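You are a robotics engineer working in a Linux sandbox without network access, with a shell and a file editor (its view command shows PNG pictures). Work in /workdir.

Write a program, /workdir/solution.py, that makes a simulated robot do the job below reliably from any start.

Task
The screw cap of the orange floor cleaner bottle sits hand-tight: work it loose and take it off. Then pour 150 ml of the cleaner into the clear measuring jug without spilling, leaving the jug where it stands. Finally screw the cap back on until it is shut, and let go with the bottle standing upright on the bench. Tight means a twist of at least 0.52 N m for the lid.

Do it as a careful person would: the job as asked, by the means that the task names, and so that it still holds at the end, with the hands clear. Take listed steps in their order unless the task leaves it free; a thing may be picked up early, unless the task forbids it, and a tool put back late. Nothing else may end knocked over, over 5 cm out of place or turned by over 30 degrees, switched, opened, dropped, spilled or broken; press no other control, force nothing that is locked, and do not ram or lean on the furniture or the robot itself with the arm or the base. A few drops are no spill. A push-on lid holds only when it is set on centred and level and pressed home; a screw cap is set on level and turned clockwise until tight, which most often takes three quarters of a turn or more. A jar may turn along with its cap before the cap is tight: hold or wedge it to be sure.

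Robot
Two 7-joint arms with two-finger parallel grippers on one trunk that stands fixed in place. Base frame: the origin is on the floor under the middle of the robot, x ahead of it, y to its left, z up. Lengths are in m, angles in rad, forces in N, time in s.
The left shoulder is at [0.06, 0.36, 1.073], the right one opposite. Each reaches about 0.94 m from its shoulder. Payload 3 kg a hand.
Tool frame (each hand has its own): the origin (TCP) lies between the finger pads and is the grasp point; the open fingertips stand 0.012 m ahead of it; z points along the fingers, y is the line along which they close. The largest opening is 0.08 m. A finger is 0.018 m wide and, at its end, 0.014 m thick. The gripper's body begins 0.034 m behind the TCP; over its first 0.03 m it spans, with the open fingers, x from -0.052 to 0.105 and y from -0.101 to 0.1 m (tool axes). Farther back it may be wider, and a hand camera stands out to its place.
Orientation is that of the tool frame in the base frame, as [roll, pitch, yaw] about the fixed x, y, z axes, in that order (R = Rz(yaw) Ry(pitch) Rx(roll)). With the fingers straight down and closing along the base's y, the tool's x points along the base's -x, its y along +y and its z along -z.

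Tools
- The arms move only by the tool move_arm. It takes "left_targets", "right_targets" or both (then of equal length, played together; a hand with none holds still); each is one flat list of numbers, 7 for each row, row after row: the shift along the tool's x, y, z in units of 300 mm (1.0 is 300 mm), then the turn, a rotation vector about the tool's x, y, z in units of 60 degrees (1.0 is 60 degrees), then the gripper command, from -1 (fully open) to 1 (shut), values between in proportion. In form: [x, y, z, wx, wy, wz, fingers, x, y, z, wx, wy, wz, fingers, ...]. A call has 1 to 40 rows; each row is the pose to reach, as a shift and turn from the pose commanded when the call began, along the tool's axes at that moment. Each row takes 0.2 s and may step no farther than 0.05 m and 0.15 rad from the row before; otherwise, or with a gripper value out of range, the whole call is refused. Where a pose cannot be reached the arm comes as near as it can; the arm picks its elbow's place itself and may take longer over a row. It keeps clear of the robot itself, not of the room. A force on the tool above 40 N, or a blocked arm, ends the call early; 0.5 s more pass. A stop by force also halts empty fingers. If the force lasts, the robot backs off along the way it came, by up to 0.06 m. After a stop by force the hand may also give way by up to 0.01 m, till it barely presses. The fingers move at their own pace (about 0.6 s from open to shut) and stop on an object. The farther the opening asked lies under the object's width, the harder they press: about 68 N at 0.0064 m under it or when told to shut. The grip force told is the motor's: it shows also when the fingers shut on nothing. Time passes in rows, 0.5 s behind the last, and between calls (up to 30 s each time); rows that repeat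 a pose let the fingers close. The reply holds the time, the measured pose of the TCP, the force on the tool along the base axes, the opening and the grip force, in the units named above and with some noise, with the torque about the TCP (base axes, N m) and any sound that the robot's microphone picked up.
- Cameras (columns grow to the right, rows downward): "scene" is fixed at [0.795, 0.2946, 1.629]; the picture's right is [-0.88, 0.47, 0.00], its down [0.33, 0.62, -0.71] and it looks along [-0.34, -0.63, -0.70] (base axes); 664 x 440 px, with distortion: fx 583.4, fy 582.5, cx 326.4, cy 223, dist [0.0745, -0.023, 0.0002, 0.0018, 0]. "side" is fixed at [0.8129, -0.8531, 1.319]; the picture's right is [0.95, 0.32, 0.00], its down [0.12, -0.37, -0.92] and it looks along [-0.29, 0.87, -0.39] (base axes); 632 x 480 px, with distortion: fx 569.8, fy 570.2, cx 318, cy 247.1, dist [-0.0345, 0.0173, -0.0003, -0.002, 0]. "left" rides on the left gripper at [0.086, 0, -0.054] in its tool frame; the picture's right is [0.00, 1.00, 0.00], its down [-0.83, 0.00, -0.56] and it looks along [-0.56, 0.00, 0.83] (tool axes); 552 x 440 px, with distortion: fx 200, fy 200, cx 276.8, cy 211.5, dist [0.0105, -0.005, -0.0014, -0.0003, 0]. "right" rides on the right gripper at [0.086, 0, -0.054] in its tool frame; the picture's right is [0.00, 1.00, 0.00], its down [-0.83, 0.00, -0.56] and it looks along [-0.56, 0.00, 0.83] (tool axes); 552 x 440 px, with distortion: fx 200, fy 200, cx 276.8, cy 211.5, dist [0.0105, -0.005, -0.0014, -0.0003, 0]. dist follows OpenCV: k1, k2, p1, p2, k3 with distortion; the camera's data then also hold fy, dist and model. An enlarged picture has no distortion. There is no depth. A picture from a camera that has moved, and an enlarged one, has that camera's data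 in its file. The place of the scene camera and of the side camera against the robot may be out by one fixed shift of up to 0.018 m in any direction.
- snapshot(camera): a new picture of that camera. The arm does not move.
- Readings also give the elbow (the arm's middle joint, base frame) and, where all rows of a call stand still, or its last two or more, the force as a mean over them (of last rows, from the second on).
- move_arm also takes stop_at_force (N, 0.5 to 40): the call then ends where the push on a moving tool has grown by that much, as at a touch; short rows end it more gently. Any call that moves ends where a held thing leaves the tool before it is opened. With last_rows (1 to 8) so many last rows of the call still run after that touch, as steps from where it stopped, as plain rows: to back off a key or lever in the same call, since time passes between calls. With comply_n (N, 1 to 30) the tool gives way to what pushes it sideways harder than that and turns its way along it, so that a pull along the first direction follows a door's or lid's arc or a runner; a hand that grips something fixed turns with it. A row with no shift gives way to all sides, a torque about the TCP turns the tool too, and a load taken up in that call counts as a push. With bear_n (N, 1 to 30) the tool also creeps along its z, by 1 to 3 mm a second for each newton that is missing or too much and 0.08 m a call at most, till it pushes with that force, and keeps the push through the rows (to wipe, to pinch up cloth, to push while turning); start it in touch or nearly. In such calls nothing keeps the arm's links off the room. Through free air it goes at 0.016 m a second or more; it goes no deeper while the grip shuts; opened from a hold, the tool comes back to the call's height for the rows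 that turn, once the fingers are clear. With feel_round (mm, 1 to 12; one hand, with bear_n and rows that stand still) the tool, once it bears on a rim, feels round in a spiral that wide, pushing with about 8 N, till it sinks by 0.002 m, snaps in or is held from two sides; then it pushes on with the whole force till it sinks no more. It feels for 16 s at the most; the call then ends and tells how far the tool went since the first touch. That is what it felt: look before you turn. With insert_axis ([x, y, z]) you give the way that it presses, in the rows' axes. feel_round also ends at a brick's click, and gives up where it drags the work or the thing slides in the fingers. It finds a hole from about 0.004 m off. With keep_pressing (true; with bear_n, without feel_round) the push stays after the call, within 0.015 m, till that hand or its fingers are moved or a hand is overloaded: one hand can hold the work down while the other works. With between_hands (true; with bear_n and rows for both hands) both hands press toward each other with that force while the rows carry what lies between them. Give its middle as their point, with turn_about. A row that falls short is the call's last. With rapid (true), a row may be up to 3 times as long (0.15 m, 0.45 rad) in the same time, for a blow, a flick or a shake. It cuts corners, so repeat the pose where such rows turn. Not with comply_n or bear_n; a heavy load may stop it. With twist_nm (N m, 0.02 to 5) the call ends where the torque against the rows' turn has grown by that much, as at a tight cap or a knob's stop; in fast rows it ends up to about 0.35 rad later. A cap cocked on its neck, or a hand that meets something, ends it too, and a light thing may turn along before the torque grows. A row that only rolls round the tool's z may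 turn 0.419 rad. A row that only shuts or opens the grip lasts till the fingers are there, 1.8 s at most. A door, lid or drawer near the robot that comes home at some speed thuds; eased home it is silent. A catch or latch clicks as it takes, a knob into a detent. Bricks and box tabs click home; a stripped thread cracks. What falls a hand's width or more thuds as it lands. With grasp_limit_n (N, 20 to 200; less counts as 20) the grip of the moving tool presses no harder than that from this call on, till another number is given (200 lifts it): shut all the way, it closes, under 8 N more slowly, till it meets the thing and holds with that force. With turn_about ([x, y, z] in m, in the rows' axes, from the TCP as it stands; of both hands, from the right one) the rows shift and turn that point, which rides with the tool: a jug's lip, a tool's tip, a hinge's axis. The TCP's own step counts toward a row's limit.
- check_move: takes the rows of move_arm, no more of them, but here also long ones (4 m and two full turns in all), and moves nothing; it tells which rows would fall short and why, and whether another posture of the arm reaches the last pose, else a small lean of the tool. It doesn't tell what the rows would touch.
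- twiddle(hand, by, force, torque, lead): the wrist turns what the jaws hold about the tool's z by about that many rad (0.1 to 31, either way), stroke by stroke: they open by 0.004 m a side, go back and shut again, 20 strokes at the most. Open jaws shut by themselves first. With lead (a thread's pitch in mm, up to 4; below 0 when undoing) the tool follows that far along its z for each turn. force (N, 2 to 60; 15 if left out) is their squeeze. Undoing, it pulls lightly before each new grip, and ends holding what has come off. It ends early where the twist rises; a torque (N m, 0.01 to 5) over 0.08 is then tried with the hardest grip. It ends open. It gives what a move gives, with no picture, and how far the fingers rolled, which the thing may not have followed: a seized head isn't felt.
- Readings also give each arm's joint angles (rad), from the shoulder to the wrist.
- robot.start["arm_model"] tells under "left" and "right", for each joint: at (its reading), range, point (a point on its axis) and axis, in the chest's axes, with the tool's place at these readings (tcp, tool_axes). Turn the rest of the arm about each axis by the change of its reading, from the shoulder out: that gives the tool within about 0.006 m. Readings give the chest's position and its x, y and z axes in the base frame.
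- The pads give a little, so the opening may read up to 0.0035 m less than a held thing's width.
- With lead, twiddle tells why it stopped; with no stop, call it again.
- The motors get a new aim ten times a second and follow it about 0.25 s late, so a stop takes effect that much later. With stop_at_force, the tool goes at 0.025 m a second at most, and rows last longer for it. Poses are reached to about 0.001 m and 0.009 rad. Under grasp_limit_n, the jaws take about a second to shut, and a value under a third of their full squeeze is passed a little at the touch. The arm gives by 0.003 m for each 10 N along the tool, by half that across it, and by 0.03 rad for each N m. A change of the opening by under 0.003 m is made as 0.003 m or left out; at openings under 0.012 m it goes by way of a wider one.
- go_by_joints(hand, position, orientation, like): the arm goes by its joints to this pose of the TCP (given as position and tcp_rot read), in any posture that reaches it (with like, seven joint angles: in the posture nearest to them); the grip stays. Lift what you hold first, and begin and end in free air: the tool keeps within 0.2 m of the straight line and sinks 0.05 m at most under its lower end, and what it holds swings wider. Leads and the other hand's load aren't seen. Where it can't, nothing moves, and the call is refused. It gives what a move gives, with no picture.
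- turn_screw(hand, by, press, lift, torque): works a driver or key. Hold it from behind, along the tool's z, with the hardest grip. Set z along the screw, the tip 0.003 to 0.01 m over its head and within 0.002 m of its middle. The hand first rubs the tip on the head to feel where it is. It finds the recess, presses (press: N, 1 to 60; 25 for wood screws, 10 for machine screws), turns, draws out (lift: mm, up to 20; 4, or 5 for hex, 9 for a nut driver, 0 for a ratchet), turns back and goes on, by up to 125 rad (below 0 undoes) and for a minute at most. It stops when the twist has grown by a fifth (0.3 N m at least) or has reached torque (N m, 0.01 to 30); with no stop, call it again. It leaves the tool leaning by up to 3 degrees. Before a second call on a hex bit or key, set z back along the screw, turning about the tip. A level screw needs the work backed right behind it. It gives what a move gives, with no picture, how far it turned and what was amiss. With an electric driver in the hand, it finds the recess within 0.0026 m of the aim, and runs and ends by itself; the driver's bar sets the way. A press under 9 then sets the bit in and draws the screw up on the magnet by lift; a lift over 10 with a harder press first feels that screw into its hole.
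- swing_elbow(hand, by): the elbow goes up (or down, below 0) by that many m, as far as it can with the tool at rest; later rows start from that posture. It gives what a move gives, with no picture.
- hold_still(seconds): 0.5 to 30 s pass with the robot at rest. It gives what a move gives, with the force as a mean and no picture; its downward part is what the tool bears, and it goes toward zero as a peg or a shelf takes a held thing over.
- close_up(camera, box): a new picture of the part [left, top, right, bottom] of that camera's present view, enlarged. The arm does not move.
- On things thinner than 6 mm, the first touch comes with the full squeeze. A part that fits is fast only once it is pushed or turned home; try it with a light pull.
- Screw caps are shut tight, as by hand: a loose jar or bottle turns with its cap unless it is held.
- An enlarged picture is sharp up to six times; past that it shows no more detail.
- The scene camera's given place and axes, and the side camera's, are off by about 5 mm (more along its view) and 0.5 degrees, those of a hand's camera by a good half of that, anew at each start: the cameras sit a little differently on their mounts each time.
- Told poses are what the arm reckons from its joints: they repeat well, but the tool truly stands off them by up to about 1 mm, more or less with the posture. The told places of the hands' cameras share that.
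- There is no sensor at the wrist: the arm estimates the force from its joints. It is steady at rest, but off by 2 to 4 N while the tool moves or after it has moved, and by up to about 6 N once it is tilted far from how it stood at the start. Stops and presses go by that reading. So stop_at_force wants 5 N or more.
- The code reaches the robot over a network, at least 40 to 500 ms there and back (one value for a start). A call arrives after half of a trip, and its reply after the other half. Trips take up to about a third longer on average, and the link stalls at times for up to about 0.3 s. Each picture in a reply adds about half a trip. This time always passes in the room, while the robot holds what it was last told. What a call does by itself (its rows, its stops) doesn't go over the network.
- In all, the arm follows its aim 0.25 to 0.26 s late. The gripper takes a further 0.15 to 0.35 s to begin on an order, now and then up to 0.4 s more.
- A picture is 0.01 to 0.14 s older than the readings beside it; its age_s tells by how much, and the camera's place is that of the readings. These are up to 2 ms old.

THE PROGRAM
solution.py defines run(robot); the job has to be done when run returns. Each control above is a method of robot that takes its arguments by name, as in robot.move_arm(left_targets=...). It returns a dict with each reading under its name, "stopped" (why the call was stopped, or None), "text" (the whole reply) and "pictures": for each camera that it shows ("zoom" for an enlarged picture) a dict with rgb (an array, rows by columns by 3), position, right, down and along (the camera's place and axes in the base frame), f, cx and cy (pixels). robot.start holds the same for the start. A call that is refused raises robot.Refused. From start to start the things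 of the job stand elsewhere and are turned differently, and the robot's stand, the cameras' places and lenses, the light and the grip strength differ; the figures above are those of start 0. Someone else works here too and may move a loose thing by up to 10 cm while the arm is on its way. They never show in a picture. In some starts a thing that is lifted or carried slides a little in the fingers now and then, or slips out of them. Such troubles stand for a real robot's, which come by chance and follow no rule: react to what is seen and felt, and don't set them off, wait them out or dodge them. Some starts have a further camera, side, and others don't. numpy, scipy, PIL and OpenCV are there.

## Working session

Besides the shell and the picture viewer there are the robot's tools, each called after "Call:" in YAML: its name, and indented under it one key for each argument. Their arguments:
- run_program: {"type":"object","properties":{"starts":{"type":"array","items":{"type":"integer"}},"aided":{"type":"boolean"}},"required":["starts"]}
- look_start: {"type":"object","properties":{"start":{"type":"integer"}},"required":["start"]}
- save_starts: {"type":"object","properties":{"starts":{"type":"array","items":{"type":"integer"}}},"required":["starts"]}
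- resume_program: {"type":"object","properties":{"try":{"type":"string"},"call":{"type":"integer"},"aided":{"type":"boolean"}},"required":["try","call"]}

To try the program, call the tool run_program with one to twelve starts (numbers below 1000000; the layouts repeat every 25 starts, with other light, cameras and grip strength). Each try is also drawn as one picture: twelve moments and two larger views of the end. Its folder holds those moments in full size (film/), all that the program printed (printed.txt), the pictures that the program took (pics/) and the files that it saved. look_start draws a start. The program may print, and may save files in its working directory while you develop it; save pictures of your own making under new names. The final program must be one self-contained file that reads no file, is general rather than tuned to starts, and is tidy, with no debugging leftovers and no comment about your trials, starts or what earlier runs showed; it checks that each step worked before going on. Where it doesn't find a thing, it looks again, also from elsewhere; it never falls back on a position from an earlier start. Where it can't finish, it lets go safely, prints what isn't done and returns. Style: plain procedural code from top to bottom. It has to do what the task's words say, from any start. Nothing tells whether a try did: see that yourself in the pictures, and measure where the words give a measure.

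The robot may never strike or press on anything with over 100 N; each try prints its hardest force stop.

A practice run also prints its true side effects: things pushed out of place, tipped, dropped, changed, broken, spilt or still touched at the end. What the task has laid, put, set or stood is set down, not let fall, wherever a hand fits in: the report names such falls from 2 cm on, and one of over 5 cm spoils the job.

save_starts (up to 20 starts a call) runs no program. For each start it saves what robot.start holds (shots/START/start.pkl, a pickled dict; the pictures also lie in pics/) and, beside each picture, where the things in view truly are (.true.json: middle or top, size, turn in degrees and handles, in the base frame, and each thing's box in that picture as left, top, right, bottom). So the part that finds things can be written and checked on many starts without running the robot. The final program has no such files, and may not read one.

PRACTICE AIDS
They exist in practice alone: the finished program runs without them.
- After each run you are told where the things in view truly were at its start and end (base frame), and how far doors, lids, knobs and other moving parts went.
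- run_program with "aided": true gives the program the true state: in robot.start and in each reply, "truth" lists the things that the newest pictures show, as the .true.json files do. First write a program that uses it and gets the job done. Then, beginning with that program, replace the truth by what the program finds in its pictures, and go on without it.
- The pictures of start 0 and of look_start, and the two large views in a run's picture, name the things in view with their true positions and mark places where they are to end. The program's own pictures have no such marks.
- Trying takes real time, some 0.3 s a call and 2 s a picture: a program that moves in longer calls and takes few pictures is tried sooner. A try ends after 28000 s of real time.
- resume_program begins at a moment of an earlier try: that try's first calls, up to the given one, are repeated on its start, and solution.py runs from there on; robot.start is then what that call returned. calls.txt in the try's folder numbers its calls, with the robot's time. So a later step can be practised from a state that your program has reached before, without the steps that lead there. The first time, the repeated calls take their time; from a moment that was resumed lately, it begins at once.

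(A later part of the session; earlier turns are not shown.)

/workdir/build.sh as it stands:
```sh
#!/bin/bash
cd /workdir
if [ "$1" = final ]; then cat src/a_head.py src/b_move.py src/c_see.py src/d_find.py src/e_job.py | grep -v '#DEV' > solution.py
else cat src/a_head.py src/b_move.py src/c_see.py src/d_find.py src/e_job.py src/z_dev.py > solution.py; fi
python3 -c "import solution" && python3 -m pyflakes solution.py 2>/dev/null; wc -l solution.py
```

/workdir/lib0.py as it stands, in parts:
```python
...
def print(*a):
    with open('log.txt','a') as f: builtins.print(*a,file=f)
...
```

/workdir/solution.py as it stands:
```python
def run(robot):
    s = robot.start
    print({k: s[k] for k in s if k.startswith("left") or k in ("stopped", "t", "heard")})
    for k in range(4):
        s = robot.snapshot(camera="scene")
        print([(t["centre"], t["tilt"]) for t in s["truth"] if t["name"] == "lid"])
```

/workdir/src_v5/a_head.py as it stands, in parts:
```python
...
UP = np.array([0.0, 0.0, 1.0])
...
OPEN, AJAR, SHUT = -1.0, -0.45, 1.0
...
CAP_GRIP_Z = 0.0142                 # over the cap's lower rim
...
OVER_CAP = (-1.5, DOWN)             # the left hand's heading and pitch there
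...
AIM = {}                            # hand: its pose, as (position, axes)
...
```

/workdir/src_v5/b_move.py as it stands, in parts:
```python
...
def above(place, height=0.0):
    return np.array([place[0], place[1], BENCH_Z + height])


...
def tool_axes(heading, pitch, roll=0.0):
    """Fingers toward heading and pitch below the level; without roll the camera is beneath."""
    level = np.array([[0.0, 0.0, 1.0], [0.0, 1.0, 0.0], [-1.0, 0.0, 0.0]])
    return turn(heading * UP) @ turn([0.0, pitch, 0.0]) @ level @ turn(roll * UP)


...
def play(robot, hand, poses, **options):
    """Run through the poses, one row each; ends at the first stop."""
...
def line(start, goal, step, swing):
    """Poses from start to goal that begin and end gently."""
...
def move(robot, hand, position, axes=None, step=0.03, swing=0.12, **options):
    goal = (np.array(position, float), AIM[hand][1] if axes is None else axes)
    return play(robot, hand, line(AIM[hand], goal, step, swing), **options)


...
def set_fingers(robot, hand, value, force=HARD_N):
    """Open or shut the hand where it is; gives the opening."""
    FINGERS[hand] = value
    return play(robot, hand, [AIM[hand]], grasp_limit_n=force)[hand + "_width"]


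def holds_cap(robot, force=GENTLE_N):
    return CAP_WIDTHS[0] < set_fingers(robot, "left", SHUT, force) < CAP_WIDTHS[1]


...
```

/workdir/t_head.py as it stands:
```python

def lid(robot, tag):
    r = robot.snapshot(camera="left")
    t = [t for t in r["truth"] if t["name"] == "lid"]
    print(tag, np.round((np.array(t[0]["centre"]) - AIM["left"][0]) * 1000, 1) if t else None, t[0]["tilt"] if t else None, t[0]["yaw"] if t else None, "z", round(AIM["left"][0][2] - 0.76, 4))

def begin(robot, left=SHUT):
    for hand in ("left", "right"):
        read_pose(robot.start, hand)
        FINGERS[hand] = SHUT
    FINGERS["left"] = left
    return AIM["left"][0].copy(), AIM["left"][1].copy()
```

```bash
cd /workdir && cat > body1.py <<'EOF'
def where(robot):
    for cam in ("left", "scene"):
        t = [t for t in robot.snapshot(camera=cam)["truth"] if t["name"] == "lid"]
        if t: return np.array(t[0]["centre"]), t[0]["tilt"], t[0]["yaw"]

def run(robot):
    begin(robot)
    axes = tool_axes(*OVER_CAP)
    a, b = above([0.77, 0.27], 0.035), above([0.77, 0.42], 0.035)
    move(robot, "left", a, axes)
    res = {}
    for k in range(90):
        force = (20, 30, 200)[k % 3]
        c, tilt, yaw = where(robot)
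        if c[2] > 0.78:
            move(robot, "left", AIM["left"][0] - (c[2] - 0.7725) * UP, step=0.01)
        elif tilt > 5:
            print("cap tipped"); break
        set_fingers(robot, "left", OPEN)
        move(robot, "left", above(c, 0.04), axes, step=0.02) if c[2] <= 0.78 else None
        move(robot, "left", above(c, CAP_GRIP_Z), axes, step=0.01)
        holds_cap(robot, force)
        r = move(robot, "left", a, axes, step=0.02)
        if r["stopped"]:
            print(k, force, "LOST at lift"); set_fingers(robot, "left", OPEN); continue
        c0 = axes.T @ (where(robot)[0] - AIM["left"][0])
        A, B = (a, axes), (b, axes)
        r = play(robot, "left", line(A, B, 0.03, 1) + line(B, A, 0.03, 1) + line(A, B, 0.03, 1) + line(B, A, 0.03, 1))
        c, tilt, yaw2 = where(robot)
        c1 = axes.T @ (c - AIM["left"][0])
        print(k, force, "N", r["left_grasp_force"], "w", r["left_width"], "c0", np.round(c0 * 1000).astype(int), "d", np.round((c1 - c0) * 1000).astype(int), tilt, yaw, yaw2 - yaw, "LOST" if r["stopped"] else "")
EOF
./build.sh; cat t_head.py body1.py >> solution.py
```

```text
1298 solution.py
```

Call:
resume_program:
  try: "065_start91414"
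  call: 326
  aided: true

```text
start 91414: the program ran to its end; ended at 1906 s after 811 calls; force stops 0; side effects: floor cleaner is still touched; floor cleaner/cap is still touched; picture: runs/069_start91414/film.png
truly, at the start (base frame, m): floor cleaner bottle middle [0.641, 0.075, 0.884], turned -103.0 degrees; measuring jug middle [0.763, -0.332, 0.832], turned -69.0 degrees; lid middle [0.641, 0.075, 0.999], turned -103.0 degrees; returned shampoo flip lid middle [0.915, 0.385, 0.945], turned to -0.0 degrees (shut 0.0, open 150.0); returned shampoo bottle middle [0.915, 0.385, 0.85], turned -90.0 degrees
truly, at the end (base frame, m): floor cleaner bottle middle [0.691, 0.099, 0.884], turned 180.0 degrees; measuring jug middle [0.763, -0.332, 0.832], turned -69.0 degrees; lid middle [0.771, 0.269, 0.794], turned 94.0 degrees; returned shampoo bottle middle [0.915, 0.385, 0.85], turned -90.0 degrees; returned shampoo flip lid middle [0.915, 0.385, 0.945], turned to -0.0 degrees (shut 0.0, open 150.0); hand scanner middle [0.99, 0.14, 0.844], turned 90.0 degrees; scanner trigger middle [0.992, 0.14, 0.866], slid to -0.0 (shut 0.0, open 0.005); print key middle [0.995, 0.459, 0.846], slid to -0.0 (shut 0.0, open 0.002); ticket printer middle [1.049, 0.505, 0.802], turned -90.0 degrees; price checker middle [1.14, 0.31, 0.86], turned -70.0 degrees; shampoo bottle middle [1.053, -0.03, 0.784], turned -90.0 degrees; printer lid middle [1.099, 0.505, 0.859], turned to -0.0 degrees (shut 0.0, open 105.0); shampoo bottle middle [1.061, -0.111, 0.784], turned -87.0 degrees
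truly, parts that move: returned shampoo flip lid turns from 0 (shut) to 150 (open) degrees: -0 at the start, -0 to -0 on the way, -0 at the end; scanner trigger slides from 0 (shut) to 5 (open) mm: -0 at the start, -0 to -0 on the way, -0 at the end; print key slides from 0 (shut) to 2 (open) mm: -0 at the start, -0 to -0 on the way, -0 at the end; printer lid turns from 0 (shut) to 105 (open) degrees: -0 at the start, -0 to -0 on the way, -0 at the end; check scale tare button slides from 0 (shut) to 2 (open) mm: -0 at the start, -0 to -0 on the way, -0 at the end
 [0 0 0] 1 94.0 0.0 
47 200 N 68.7 w 0.0382 c0 [ 0 -1  1] d [0 0 2] 0 94.0 0.0 
48 20 N 19.8 w 0.0385 c0 [0 1 1] d [-1 -1  2] 0 94.0 0.0 
49 30 N 27.4 w 0.0385 c0 [-1  0  2] d [1 0 1] 0 94.0 0.0 
50 200 N 68.3 w 0.0382 c0 [1 0 2] d [0 0 0] 0 94.0 0.0 
51 20 N 19.5 w 0.0385 c0 [1 0 3] d [-1  0 -1] 0 94.0 1.0 
52 30 N 26.2 w 0.0385 c0 [0 0 1] d [0 0 0] 0 95.0 0.0 
53 200 N 68.4 w 0.0382 c0 [1 0 2] d [-1  0  1] 1 95.0 -1.0 
54 20 N 20.0 w 0.0385 c0 [2 0 2] d [0 0 0] 1 94.0 0.0 
55 30 N 29.4 w 0.0382 c0 [0 0 2] d [ 0 -1  2] 1 94.0 0.0 
56 200 N 67.0 w 0.0382 c0 [0 0 3] d [0 0 1] 0 94.0 0.0 
57 20 N 19.5 w 0.0385 c0 [0 1 2] d [-1 -1  0] 1 94.0 -1.0 
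58 30 N 27.1 w 0.0385 c0 [0 0 3] d [0 0 1] 1 93.0 1.0 
59 200 N 68.1 w 0.0382 c0 [-1 -1  2] d [0 1 0] 1 94.0 0.0 
60 20 N 19.8 w 0.0385 c0 [2 0 2] d [0 0 0] 0 94.0 0.0 
61 30 N 27.7 w 0.0385 c0 [1 0 2] d [ 0  0 -1] 0 94.0 0.0 
62 200 N 68.0 w 0.0382 c0 [2 0 2] d [-1  0  1] 0 94.0 0.0 
63 20 N 19.6 w 0.0385 c0 [-1  0  2] d [0 0 1] 0 94.0 0.0 
64 30 N 27.5 w 0.0385 c0 [0 0 1] d [ 0 -1  0] 0 94.0 1.0 
65 200 N 68.0 w 0.0382 c0 [0 0 2] d [0 0 1] 0 95.0 -1.0 
66 20 N 19.6 w 0.0385 c0 [0 1 1] d [-1  0  1] 0 94.0 0.0 
67 30 N 27.2 w 0.0385 c0 [-1  0  1] d [0 0 1] 0 94.0 0.0 
68 200 N 68.2 w 0.0382 c0 [1 0 1] d [0 0 2] 0 94.0 0.0 
69 20 N 19.1 w 0.0385 c0 [0 0 3] d [0 0 1] 0 94.0 0.0 
70 30 N 27.9 w 0.0385 c0 [-1  0  2] d [ 1 -1  1] 0 94.0 -2.0 
71 200 N 68.2 w 0.0378 c0 [0 0 3] d [-1  0  0] 0 92.0 2.0 
72 20 N 19.6 w 0.0385 c0 [-1  0  2] d [2 0 2] 0 94.0 0.0 
73 30 N 27.9 w 0.0385 c0 [-1  0  3] d [0 0 0] 1 94.0 0.0 
74 200 N 67.6 w 0.0382 c0 [ 1 -1  2] d [-1  1  1] 0 94.0 0.0 
75 20 N 19.4 w 0.0385 c0 [0 0 2] d [ 0 -1  1] 0 94.0 0.0 
76 30 N 27.2 w 0.0385 c0 [0 0 1] d [0 0 0] 0 94.0 0.0 
77 200 N 68.1 w 0.0382 c0 [2 0 2] d [-1 -1  1] 1 94.0 0.0 
78 20 N 18.6 w 0.0385 c0 [2 0 3] d [-1 -1  0] 1 94.0 0.0 
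79 30 N 26.9 w 0.0385 c0 [0 0 3] d [-1  0  0] 0 94.0 0.0 
80 200 N 68.0 w 0.0382 c0 [-1  0  1] d [0 0 0] 0 94.0 1.0 
81 20 N 19.7 w 0.0385 c0 [2 0 2] d [1 0 1] 0 95.0 0.0 
82 30 N 26.5 w 0.0385 c0 [0 0 2] d [-1  0 -1] 0 95.0 -1.0 
83 200 N 67.7 w 0.0382 c0 [1 0 2] d [0 0 1] 0 94.0 0.0 
84 20 N 19.7 w 0.0385 c0 [0 0 2] d [5 0 1] 0 94.0 0.0 
85 30 N 28.1 w 0.0385 c0 [1 0 1] d [-1  0  0] 0 94.0 -1.0 
86 200 N 67.8 w 0.0382 c0 [1 0 1] d [-1  0  0] 1 93.0 0.0 
87 20 N 18.7 w 0.0385 c0 [0 0 2] d [1 0 2] 0 93.0 1.0 
88 30 N 27.1 w 0.0385 c0 [0 0 2] d [ 0 -1  0] 0 94.0 0.0 
89 200 N 68.1 w 0.0382 c0 [0 0 1] d [-1 -1  0] 0 94.0 0.0
```

```bash
cd /workdir && ./build.sh final && cmp solution.py final_v5.txt && echo same && python3 lint.py; wc -l solution.py; head -50 runs/069_start91414/printed.txt; ls runs | tail -20
```

```text
1233 solution.py
same
undefined set()
' jug))\n    print("Not done: " + ", ".join(undone) + "." if undone else "Done.")\n'
1233 solution.py
0 20 N 15.9 w 0.0385 c0 [-1  0  1] d [-1 -1  8] 0 87.0 7.0 
1 30 N 29.1 w 0.0382 c0 [1 0 3] d [0 0 0] 1 94.0 0.0 
2 200 N 68.2 w 0.0382 c0 [0 1 3] d [ 1 -1  0] 1 94.0 0.0 
3 20 N 18.9 w 0.0385 c0 [1 0 3] d [0 0 0] 1 94.0 0.0 
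4 30 N 26.7 w 0.0385 c0 [0 0 2] d [1 0 0] 1 94.0 0.0 
5 200 N 67.9 w 0.0382 c0 [0 0 2] d [0 0 1] 0 94.0 0.0 
6 20 N 19.5 w 0.0385 c0 [1 0 1] d [0 0 1] 1 94.0 0.0 
7 30 N 27.4 w 0.0385 c0 [0 0 1] d [0 0 2] 0 94.0 0.0 
8 200 N 68.4 w 0.0382 c0 [0 0 2] d [ 0 -1  0] 0 94.0 1.0 
9 20 N 20.0 w 0.0385 c0 [0 0 2] d [0 0 1] 0 95.0 -1.0 
10 30 N 27.7 w 0.0385 c0 [0 0 2] d [2 0 2] 1 94.0 0.0 
11 200 N 67.9 w 0.0382 c0 [0 0 2] d [1 0 1] 0 94.0 0.0 
12 20 N 17.2 w 0.0385 c0 [0 0 1] d [0 1 2] 0 94.0 0.0 
13 30 N 27.8 w 0.0385 c0 [1 0 2] d [ 0 -1  0] 1 94.0 0.0 
14 200 N 68.2 w 0.0382 c0 [-1  0  2] d [1 0 0] 0 94.0 0.0 
15 20 N 18.6 w 0.0382 c0 [0 0 2] d [0 0 1] 1 94.0 0.0 
16 30 N 27.3 w 0.0385 c0 [1 0 0] d [0 0 1] 1 94.0 -1.0 
17 200 N 68.3 w 0.0382 c0 [-2  0  2] d [0 0 0] 0 93.0 1.0 
18 20 N 19.7 w 0.0385 c0 [-2  0  1] d [-1 -1  0] 1 94.0 0.0 
19 30 N 27.6 w 0.0385 c0 [0 0 2] d [1 0 1] 0 94.0 0.0 
20 200 N 68.0 w 0.0382 c0 [0 0 3] d [1 0 1] 0 94.0 0.0 
21 20 N 20.1 w 0.0385 c0 [-1  0  1] d [0 0 0] 0 94.0 0.0 
22 30 N 29.1 w 0.0382 c0 [1 0 2] d [1 0 2] 0 94.0 0.0 
23 200 N 67.7 w 0.0382 c0 [1 0 2] d [ 0 -2  2] 1 94.0 0.0 
24 20 N 18.3 w 0.0385 c0 [0 0 3] d [1 0 1] 1 94.0 0.0 
25 30 N 27.4 w 0.0385 c0 [2 0 2] d [0 0 0] 0 94.0 1.0 
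26 200 N 67.6 w 0.0382 c0 [0 1 2] d [ 1 -1  0] 0 95.0 -1.0 
27 20 N 19.5 w 0.0385 c0 [0 0 2] d [0 0 1] 0 94.0 0.0 
28 30 N 27.1 w 0.0385 c0 [0 0 2] d [0 0 1] 0 94.0 0.0 
29 200 N 68.0 w 0.0382 c0 [-1  0  2] d [1 0 1] 1 94.0 0.0 
30 20 N 18.2 w 0.0382 c0 [-1  0  2] d [ 1 -1  2] 1 94.0 0.0 
31 30 N 27.0 w 0.0385 c0 [1 0 2] d [-1  0  0] 0 94.0 0.0 
32 200 N 67.7 w 0.0382 c0 [0 0 2] d [0 1 0] 0 94.0 0.0 
33 20 N 19.8 w 0.0385 c0 [0 0 2] d [-1  0  0] 0 94.0 0.0 
34 30 N 27.0 w 0.0385 c0 [2 0 3] d [0 0 0] 0 94.0 1.0 
35 200 N 67.8 w 0.0382 c0 [0 0 2] d [0 0 1] 1 95.0 -1.0 
36 20 N 18.6 w 0.0385 c0 [ 0 -1  3] d [0 1 0] 1 94.0 0.0 
37 30 N 26.8 w 0.0385 c0 [ 0 -1  3] d [1 1 0] 0 94.0 0.0 
38 200 N 68.2 w 0.0382 c0 [-1  0  3] d [0 0 0] 0 94.0 0.0 
39 20 N 20.1 w 0.0385 c0 [-1  0  2] d [1 0 0] 0 94.0 0.0 
40 30 N 27.0 w 0.0385 c0 [ 0 -1  2] d [1 0 1] 0 94.0 0.0 
41 200 N 67.8 w 0.0382 c0 [-1  0  2] d [0 0 2] 1 94.0 0.0 
42 20 N 17.4 w 0.0385 c0 [-1  0  3] d [0 0 1] 0 94.0 0.0 
43 30 N 27.8 w 0.0385 c0 [ 0 -1  2] d [0 0 1] 0 94.0 0.0 
44 200 N 68.2 w 0.0382 c0 [0 0 3] d [ 0 -1  0] 0 94.0 0.0 
45 20 N 19.4 w 0.0385 c0 [2 0 3] d [0 0 0] 0 94.0 0.0 
46 30 N 27.5 w 0.0385 c0 [-1  0  2] d [0 0 0] 1 94.0 0.0 
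47 200 N 68.7 w 0.0382 c0 [ 0 -1  1] d [0 0 2] 0 94.0 0.0 
48 20 N 19.8 w 0.0385 c0 [0 1 1] d [-1 -1  2] 0 94.0 0.0 
49 30 N 27.4 w 0.0385 c0 [-1  0  2] d [1 0 1] 0 94.0 0.0 
064_start80131
064_start80132
064_start80133
064_start80134
065_start91410
065_start91411
065_start91412
065_start91413
065_start91414
065_start91415
065_start91416
065_start91417
065_start91418
065_start91419
065_start91420
065_start91421
066_start91414
067_start91414
068_start91414
069_start91414
```

```bash
cd /workdir && sed -n 1,420p solution.py
```

```text
"""Unscrew the floor cleaner's cap, pour 150 ml into the measuring jug, screw the cap back on.

The left hand stands the bottle near the bench's front edge and works the cap. The right hand
holds the bottle and pours, while the left hand's camera reads the level in the jug.
Things are found by fitting their known shapes to the hand cameras' pictures.
"""
import cv2
import numpy as np
from scipy.ndimage import map_coordinates
from scipy.spatial.transform import Rotation

DOSE_ML = 150.0
TIGHT_NM = 0.8
BENCH_Z = 0.76
UP = np.array([0.0, 0.0, 1.0])
DOWN = np.pi / 2
OPEN, AJAR, SHUT = -1.0, -0.45, 1.0
LEFT_SHOULDER = np.array([0.06, 0.36, BENCH_Z])
RIGHT_SHOULDER = np.array([0.06, -0.36, BENCH_Z])

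# The things of the job. A profile's rows are height, two half widths and squareness.
BODY_PROFILE = [(0.0, 0.0445, 0.0257, 2.56), (0.006, 0.0493, 0.0306, 2.56), (0.152, 0.0493, 0.0306, 2.56),
                (0.16, 0.0486, 0.0303, 2.55), (0.168, 0.0464, 0.0295, 2.53), (0.18, 0.0399, 0.0268, 2.45),
                (0.21, 0.0226, 0.0195, 2.18), (0.217, 0.018, 0.0173, 2.05), (0.224, 0.0168, 0.0168, 2)]
NECK_PROFILE = [(0.234, 0.0168, 0.0168, 2)]
CAP_PROFILE = [(0.0008, 0.0195, 0.0195, 2), (0.0233, 0.0187, 0.0187, 2)]
CAP_SEAT_Z, CAP_H = 0.228, 0.024    # the shut cap's lower rim over the bench, and its height
LIP = np.array([0.0, 0.017, 0.245])  # where the cleaner leaves the bottle, in the bottle's axes
JUG_H, JUG_FOOT_R, JUG_RIM_R = 0.145, 0.0485, 0.059
JUG_FLOOR_Z, JUG_FLOOR_R, JUG_TAPER = 0.003, 0.0474, 0.07

# Where the hands take hold, and what they read when they have.
CAP_GRIP_Z = 0.0142                 # over the cap's lower rim
BODY_GRIP = np.array([-0.0165, 0.0, 0.10])  # as deep as the palm allows
CARRY_Z = 0.22                      # the open bottle's foot on its way, well over the jug
OVER_NECK_Z = 0.285                 # the left hand with the cap clear of the neck
CAP_SPOT = np.array([0.05, 0.195, 0.0])  # where the cap waits, from the bottle
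OVER_CAP = (-1.5, DOWN)             # the left hand's heading and pitch there
BESIDE_NECK = np.array([0.015, 0.04, 0.0])  # where the cap's way from there comes up past the neck
CAP_WIDTHS, BODY_WIDTHS = (0.02, 0.048), (0.03, 0.066)
GENTLE_N, HARD_N = 30, 200

AIM = {}                            # hand: its pose, as (position, axes)
FINGERS = {}                        # hand: gripper value last commanded
GRIP = {}                           # hand: its pose in the frame of the bottle that it holds
CAMERA = {}                         # hand: its camera's lens, mount and colour cast


class Trouble(Exception):
    """A step that could not be done."""


# ---------------------------------------------------------------- poses and moves

def turn(vector):
    return Rotation.from_rotvec(vector).as_matrix()


def turn_between(a, b):
    """Rotation vector from axes a to axes b, in the axes a."""
    return Rotation.from_matrix(a.T @ b).as_rotvec()


def chain(a, b):
    """The pose b, given in the frame of pose a, in the frame that a is given in."""
    return a[0] + a[1] @ b[0], a[1] @ b[1]


def inverse(pose):
    return -pose[1].T @ pose[0], pose[1].T


def ahead(heading):
    return np.array([np.cos(heading), np.sin(heading), 0.0])


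def heading_of(vector):
    return float(np.arctan2(vector[1], vector[0]))


def above(place, height=0.0):
    return np.array([place[0], place[1], BENCH_Z + height])


def apart(a, b):
    """Level distance between two places."""
    return float(np.hypot(a[0] - b[0], a[1] - b[1]))


def upright(place, yaw=0.0, height=0.0):
    return above(place, height), turn(yaw * UP)


def yaw_of(pose):
    return heading_of(pose[1][:, 0])


def lean_of(pose):
    return float(np.arccos(np.clip(pose[1][2, 2], -1, 1)))


def tool_axes(heading, pitch, roll=0.0):
    """Fingers toward heading and pitch below the level; without roll the camera is beneath."""
    level = np.array([[0.0, 0.0, 1.0], [0.0, 1.0, 0.0], [-1.0, 0.0, 0.0]])
    return turn(heading * UP) @ turn([0.0, pitch, 0.0]) @ level @ turn(roll * UP)


def read_pose(reply, hand):
    AIM[hand] = (np.array(reply[hand + "_position"]),
                 Rotation.from_euler("xyz", reply[hand + "_tcp_rot"]).as_matrix())
    return reply


def play(robot, hand, poses, **options):
    """Run through the poses, one row each; ends at the first stop."""
    for first in range(0, len(poses), 40):
        origin, axes = AIM[hand]
        rows = [np.r_[axes.T @ (p - origin) / 0.3, turn_between(axes, r) / (np.pi / 3), FINGERS[hand]]
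                for p, r in poses[first:first + 40]]
        reply = read_pose(robot.move_arm(**{hand + "_targets": np.concatenate(rows).tolist()}, **options), hand)
        if reply["stopped"]:
            break
    return reply


def line(start, goal, step, swing):
    """Poses from start to goal that begin and end gently."""
    spin = turn_between(start[1], goal[1])
    count = int(np.ceil(1.5 * max(np.linalg.norm(goal[0] - start[0]) / step, np.linalg.norm(spin) / swing)))
    shares = np.linspace(0.0, 1.0, max(count, 1) + 1)[1:]
    return [(start[0] + s * (goal[0] - start[0]), start[1] @ turn(s * spin))
            for s in shares ** 2 * (3 - 2 * shares)]


def move(robot, hand, position, axes=None, step=0.03, swing=0.12, **options):
    goal = (np.array(position, float), AIM[hand][1] if axes is None else axes)
    return play(robot, hand, line(AIM[hand], goal, step, swing), **options)


def travel(robot, hand, position, axes=None, step=0.04, swing=0.13):
    """A move through free air that has to arrive."""
    axes = AIM[hand][1] if axes is None else axes
    for _ in range(4):
        reply = move(robot, hand, position, axes, step, swing)
        if "force" in (reply["stopped"] or ""):
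            raise Trouble(f"the {hand} hand met something on its way")
        if "left the tool" in (reply["stopped"] or ""):
            raise Trouble(f"the {hand} hand lost what it held")
        if np.linalg.norm(AIM[hand][0] - position) < 0.004 and np.linalg.norm(turn_between(AIM[hand][1], axes)) < 0.03:
            return reply
    raise Trouble(f"the {hand} hand does not reach {np.round(position, 2)}")


def rise(robot, hand, height, **pace):
    """Straight up to that height over the bench, if the hand is lower."""
    if AIM[hand][0][2] < BENCH_Z + height - 0.003:
        travel(robot, hand, above(AIM[hand][0], height), **pace)


def feel_down(robot, hand, depth, force):
    """Lower the hand till it or its load meets something; tells whether it did."""
    return "force" in (move(robot, hand, AIM[hand][0] - depth * UP, step=0.003, stop_at_force=force)["stopped"] or "")


def set_fingers(robot, hand, value, force=HARD_N):
    """Open or shut the hand where it is; gives the opening."""
    FINGERS[hand] = value
    return play(robot, hand, [AIM[hand]], grasp_limit_n=force)[hand + "_width"]


def holds_cap(robot, force=GENTLE_N):
    return CAP_WIDTHS[0] < set_fingers(robot, "left", SHUT, force) < CAP_WIDTHS[1]


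def holds_body(robot, force=GENTLE_N):
    return BODY_WIDTHS[0] < set_fingers(robot, "right", SHUT, force) < BODY_WIDTHS[1]


# ---------------------------------------------------------------- pictures

def project(view, points):
    ray = np.asarray(points, float) - view["position"]
    depth = np.maximum(ray @ view["axes"][:, 2], 0.01)
    return view["centre"] + view["f"] * (ray @ view["axes"][:, :2]) / depth[..., None]


def remounted(view, error):
    """The view from a camera that sits off its told place by a shift and a turn, in its own axes."""
    return dict(view, position=view["position"] + view["axes"] @ error[:3], axes=view["axes"] @ turn(error[3:]))


def as_view(picture):
    return dict(position=np.array(picture["position"]), f=picture["f"], centre=np.array([picture["cx"], picture["cy"]]),
                axes=np.array([picture["right"], picture["down"], picture["along"]]).T)


def learn_camera(robot, hand):
    """Note the camera's lens and mount, and its colour cast on the grey bench under it."""
    picture = robot.snapshot(camera=hand)["pictures"][hand]
    view = as_view(picture)
    size = np.array(picture["rgb"].shape[1::-1])
    bench = np.clip(project(view, grid([0.73, view["position"][1]], [0.07, 0.22], 0.01)), 0, size - 1).astype(int)
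    position, axes = chain(inverse(AIM[hand]), (view["position"], view["axes"]))
    CAMERA[hand] = dict(view, position=position, axes=axes, size=size, error=np.zeros(6),
                        white=np.median(picture["rgb"][bench[:, 1], bench[:, 0]], axis=0).astype(np.float32))


def look(robot, hand, point=None, radius=None):
    """A picture of the hand's camera: all of its view, or enlarged to radius around point."""
    camera = CAMERA[hand]
    middle = half = camera["size"] / 2
    if point is not None:
        local = AIM[hand][1].T @ (point - AIM[hand][0])
        depth = max((local - camera["position"]) @ camera["axes"][:, 2], 0.05)
        half = half * np.clip(camera["f"] * radius / depth / half[1], 1 / 6, 1)
        middle = np.clip(project(camera, local), half, camera["size"] - half)
    reply = robot.close_up(camera=hand, box=np.round(np.r_[middle - half, middle + half]).astype(int).tolist())
    picture = reply["pictures"]["zoom"]
    colour = cv2.GaussianBlur(picture["rgb"].astype(np.float32), (0, 0), 1) / camera["white"]
    return remounted(dict(as_view(picture), colour=colour), camera["error"])


def grid(middle, span, step):
    """Places on the bench up to span from middle."""
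    xs, ys = (np.arange(-s, s + step / 2, step) for s in np.broadcast_to(span, 2))
    return np.stack(np.meshgrid(middle[0] + xs, middle[1] + ys, [BENCH_Z]), -1).reshape(-1, 3)


def sample(image, pixels, outside=0.0):
    """The image's values between its pixels."""
    flat = pixels.reshape(-1, 2).T[::-1]
    return map_coordinates(image, flat, order=1, cval=outside).reshape(pixels.shape[:-1])


def without_hand(view, hand):
    """The view with the palm and the camera of that hand blanked out."""
    blank = np.zeros(view["colour"].shape[:2], np.uint8)
    corners = np.array(list(np.ndindex(2, 2, 2))) * 2 - 1
    for middle, half in (([0.0, 0.0, -0.07], [0.03, 0.103, 0.036]), ([0.075, 0.0, -0.06], [0.032, 0.018, 0.022])):
        pixels = project(view, (middle + corners * half) @ AIM[hand][1].T + AIM[hand][0])
        cv2.fillConvexPoly(blank, cv2.convexHull(pixels.astype(np.int32)), 1)
    return dict(view, colour=np.where(blank[..., None], np.nan, view["colour"]))


def orangeness(view):
    """Near 0.7 on the bottle and its cap, under 0.4 on cardboard and floor, 0 on what is grey or pink."""
    red, green, blue = np.moveaxis(view["colour"], -1, 0) + 0.02
    return np.clip(np.log(red / green) - 2 * np.maximum(np.log(blue / green), 0), 0, 0.7)


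# ---------------------------------------------------------------- outlines

def rings(profile):
    """A solid as a stack of rings."""
    angle = np.linspace(0, 2 * np.pi, 48, endpoint=False)
    z, a, b, power = np.asarray(profile, float).T[..., None]
    size = (np.abs(np.cos(angle)) ** power + np.abs(np.sin(angle)) ** power) ** (-1 / power)
    return np.stack([a * size * np.cos(angle), b * size * np.sin(angle), z + 0 * size], -1)


OPEN_BOTTLE = rings(BODY_PROFILE + NECK_PROFILE)
CAP = rings(CAP_PROFILE)
LYING_CAP = (CAP - CAP_H / 2 * UP) @ turn([0.0, DOWN, 0.0]).T + 0.0192 * UP
SHUT_BOTTLE = np.concatenate([rings(BODY_PROFILE), CAP[:1] * 0.87 + CAP_SEAT_Z * UP, CAP + CAP_SEAT_Z * UP])


def outline(view, solid):
    """Marks on the solid's outline in the view, each between two of its points, with outward normals."""
    height, width = view["colour"].shape[:2]
    flat = project(view, solid.reshape(-1, 3))
    count = solid.shape[1]
    cover = np.zeros((height, width), np.uint8)
    sides = []
    for first in range(0, len(flat) - count, count):
        hull = first + cv2.convexHull(flat[first:first + 2 * count].astype(np.float32), returnPoints=False)[:, 0]
        cv2.fillConvexPoly(cover, np.round(flat[hull] * 16).astype(np.int32), 1, shift=4)
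        sides.append(np.c_[hull, np.roll(hull, -1)])
    sides = np.concatenate(sides)
    along = flat[sides[:, 1]] - flat[sides[:, 0]]
    length = np.linalg.norm(along, axis=1) + 1e-9
    marks = np.minimum(np.ceil(length / 5), 80).astype(int)
    side = np.repeat(np.arange(len(sides)), marks)
    share = np.concatenate([(np.arange(n) + 0.5) / n for n in marks])[:, None]
    normal = (along[side] / length[side, None]) @ [[0, -1], [1, 0]]
    pixel = flat[sides[side, 0]] + share * along[side]
    free = sample(cover.astype(np.float32), pixel + 2 * normal, outside=1.0) < 0.5
    return sides[side[free]], share[free], normal[free], np.minimum(length / marks, 5)[side[free]]


def marks_on(solid, sides, share):
    points = solid.reshape(-1, 3)
    return (1 - share) * points[sides[:, 0]] + share * points[sides[:, 1]]


def steepest_drop(image, pixel, normal, reach):
    """How far along each normal the image drops most steeply, and by how much."""
    steps = np.arange(-np.ceil(reach) - 3, np.ceil(reach) + 4)
    profile = sample(image, pixel[:, None] + steps[:, None] * normal[:, None], outside=np.nan)
    drop = np.nan_to_num(profile[:, :-4] - profile[:, 4:])
    best = 1 + np.argmax(drop[:, 1:-1] * (1 - 0.3 * (steps[3:-3] / steps[-3]) ** 2), axis=1)
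    before, peak, after = (drop[np.arange(len(best)), best + k] for k in (-1, 0, 1))
    fine = np.clip(0.5 * (after - before) / np.maximum(2 * peak - before - after, 1e-6), -1, 1)
    return steps[2:-2][best] + fine, peak


def fit_outline(views, images, scene, guess, spread, reach, least_drop=0.12):
    """Fit values so that a solid's outline lies where the images drop.

    scene(values, view) gives the view as corrected and the solid. spread is how far each value may
    plausibly lie from its guess, reach how far off the outline may be at first (m).
    Gives the values and the share of the outline that was confirmed.
    """
    guess, spread = np.array(guess, float), np.maximum(spread, 1e-7)
    values = guess.copy()
    for reach in np.geomspace(reach, 0.0015, 7):
        found = []
        for view, image in zip(views, images):
            seen, solid = scene(values, view)
            sides, share, normal, length = outline(seen, solid)
            points = marks_on(solid, sides, share)
            pixel = project(seen, points)
            size = np.linalg.norm(points - seen["position"], axis=1) / seen["f"]
            offset, drop = steepest_drop(image, pixel, normal, max(reach / np.median(np.r_[size, 0.001]), 2.5))
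            length = length * np.isfinite(sample(image, pixel + 3 * normal) + sample(image, pixel - 3 * normal))
            found.append((view, sides, share, normal, pixel + offset[:, None] * normal, size, length, drop))
        size, length, drop = (np.concatenate([part[k] for part in found]) for k in (5, 6, 7))
        if ((drop > least_drop) & (length > 0)).sum() < 10:
            return guess, 0.0

        def misfit(trial):
            gaps = []
            for view, sides, share, normal, target, *_ in found:
                seen, solid = scene(trial, view)
                gaps.append(((project(seen, marks_on(solid, sides, share)) - target) * normal).sum(1))
            return np.concatenate(gaps) * size

        slope = np.stack([misfit(values + 0.01 * step) for step in np.diag(spread)], 1)
        slope = (slope - misfit(values)[:, None]) / 0.01
        slack = np.maximum(reach / 3, size)
        for _ in range(5):
            gap = misfit(values)
            weight = (drop > least_drop) * length / 20 / (slack ** 2 + gap ** 2)
            values += spread * np.linalg.solve(slope.T @ (weight[:, None] * slope) + np.eye(len(values)),
                                               (guess - values) / spread - slope.T @ (weight * gap))
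    confirmed = (drop > least_drop) & (np.abs(misfit(values)) < 2 * slack)
    return values, float(length[confirmed].sum() / length.sum())


def fit_pose(views, solid, pose, shift, swing, reach, pivot=(0.0, 0.0, 0.0), mount=0.0):
    """Fit the pose of an orange solid, which may be off by shift and by swing about pivot, in its own axes.

    mount lets the camera's place be fitted too. Gives the pose, the share of the outline that was
    confirmed, and the camera's error.
    """
    def posed(values):
        spin = turn(values[3:6])
        return chain(pose, (values[:3] + pivot - spin @ pivot, spin))

    def scene(values, view):
        position, axes = posed(values)
        return remounted(view, values[6:]), solid @ axes.T + position

    spread = np.r_[np.broadcast_to(shift, 3), np.broadcast_to(swing, 3), mount * np.repeat([0.003, 0.004], 3)]
    values, share = fit_outline(views, [orangeness(view) for view in views], scene, np.zeros(12), spread, reach)
    return posed(values), share, values[6:]


# ---------------------------------------------------------------- the things in a picture

def front_edge(view):
    """The x where the yellow floor gives way to the grey bench."""
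    xs = np.arange(0.45, 0.76, 0.002)
    red, _, blue = np.moveaxis(view["colour"], -1, 0) + 0.02
    yellow = [np.median(sample(1 - blue / red, project(view, grid([x, -0.15], [0, 0.3], 0.01)))) for x in xs]
    return float(xs[2:-2][np.argmax(np.subtract(yellow[:-4], yellow[4:]))])


def spot_jug(view, places, slack):
    """Of the places, the one where faint edges best follow a jug's rim, foot and sides; and how well."""
    grey = np.log(view["colour"].mean(2) + 0.05)
    slope = (cv2.Sobel(grey, -1, 1, 0) + 1j * cv2.Sobel(grey, -1, 0, 1)) ** 2
    blur = max(1.2, slack * view["f"] / np.linalg.norm(places.mean(0) - view["position"]))
    cos, sin, power = (cv2.GaussianBlur(part, (0, 0), blur) for part in (slope.real, slope.imag, np.abs(slope)))
    power += 2 * np.percentile(power, 30)
    power[cv2.dilate(orangeness(view), np.ones((5, 5))) > 0.25] = np.inf

    angle = np.linspace(0, 2 * np.pi, 32, endpoint=False)
    circle = np.c_[np.cos(angle), np.sin(angle), 0 * angle]
    foot, rim = JUG_FOOT_R * circle, JUG_RIM_R * circle + JUG_H * UP
    points = [places[:, None] + foot, places[:, None] + rim]
    tangents = [np.broadcast_to(np.cross(UP, circle), points[0].shape)] * 2
    eye = view["position"] - places
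    cone = JUG_FOOT_R + (JUG_RIM_R - JUG_FOOT_R) * eye[:, 2] / JUG_H
    spread = np.arccos(np.minimum(cone / (np.hypot(eye[:, 0], eye[:, 1]) + 1e-6), 1))
    for side in (-spread, spread):
        bearing = np.arctan2(eye[:, 1], eye[:, 0]) + side
        out = np.c_[np.cos(bearing), np.sin(bearing), 0 * bearing][:, None]
        rise = (JUG_RIM_R - JUG_FOOT_R) * out + JUG_H * UP
        points.append(places[:, None] + JUG_FOOT_R * out + np.linspace(0.05, 0.95, 12)[:, None] * rise)
        tangents.append(np.broadcast_to(rise / JUG_H, points[-1].shape))
    points, tangents = np.concatenate(points, 1), np.concatenate(tangents, 1)
    pixels = project(view, points)
    way = 2 * np.angle((project(view, points + 0.001 * tangents) - pixels) @ [1, 1j])
    score = -(sample(cos / power, pixels) * np.cos(way) + sample(sin / power, pixels) * np.sin(way)).mean(1)
    return places[score.argmax()], float(score.max())


def spot_bottle(view, places):
    """Of the places, the one where orange fills a standing bottle's middle and ends at its cap; and how well."""
    orange = np.clip((orangeness(view) - 0.35) / 0.25, 0, 1)
    inside = sample(orange, project(view, places[:, None] + np.linspace(0.01, 0.245, 24)[:, None] * UP))
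    top = places + (CAP_SEAT_Z + CAP_H / 2) * UP
    sight = top - view["position"]
    across = np.cross(sight, UP)
    beyond = np.cross(across, sight)
    across, beyond = (v / (np.linalg.norm(v, axis=1, keepdims=True) + 1e-9) for v in (across, beyond))
    around = top[:, None] + 0.031 * np.stack([across, -across, beyond], 1)
    cap = top[:, None] + 0.012 * np.stack([across, -across, beyond], 1)
    score = (0.3 * inside[:, :16].mean(1) + 0.4 * inside[:, 16:].mean(1)
             + 0.3 * (sample(orange, project(view, cap)) - sample(orange, project(view, around))).mean(1))
```

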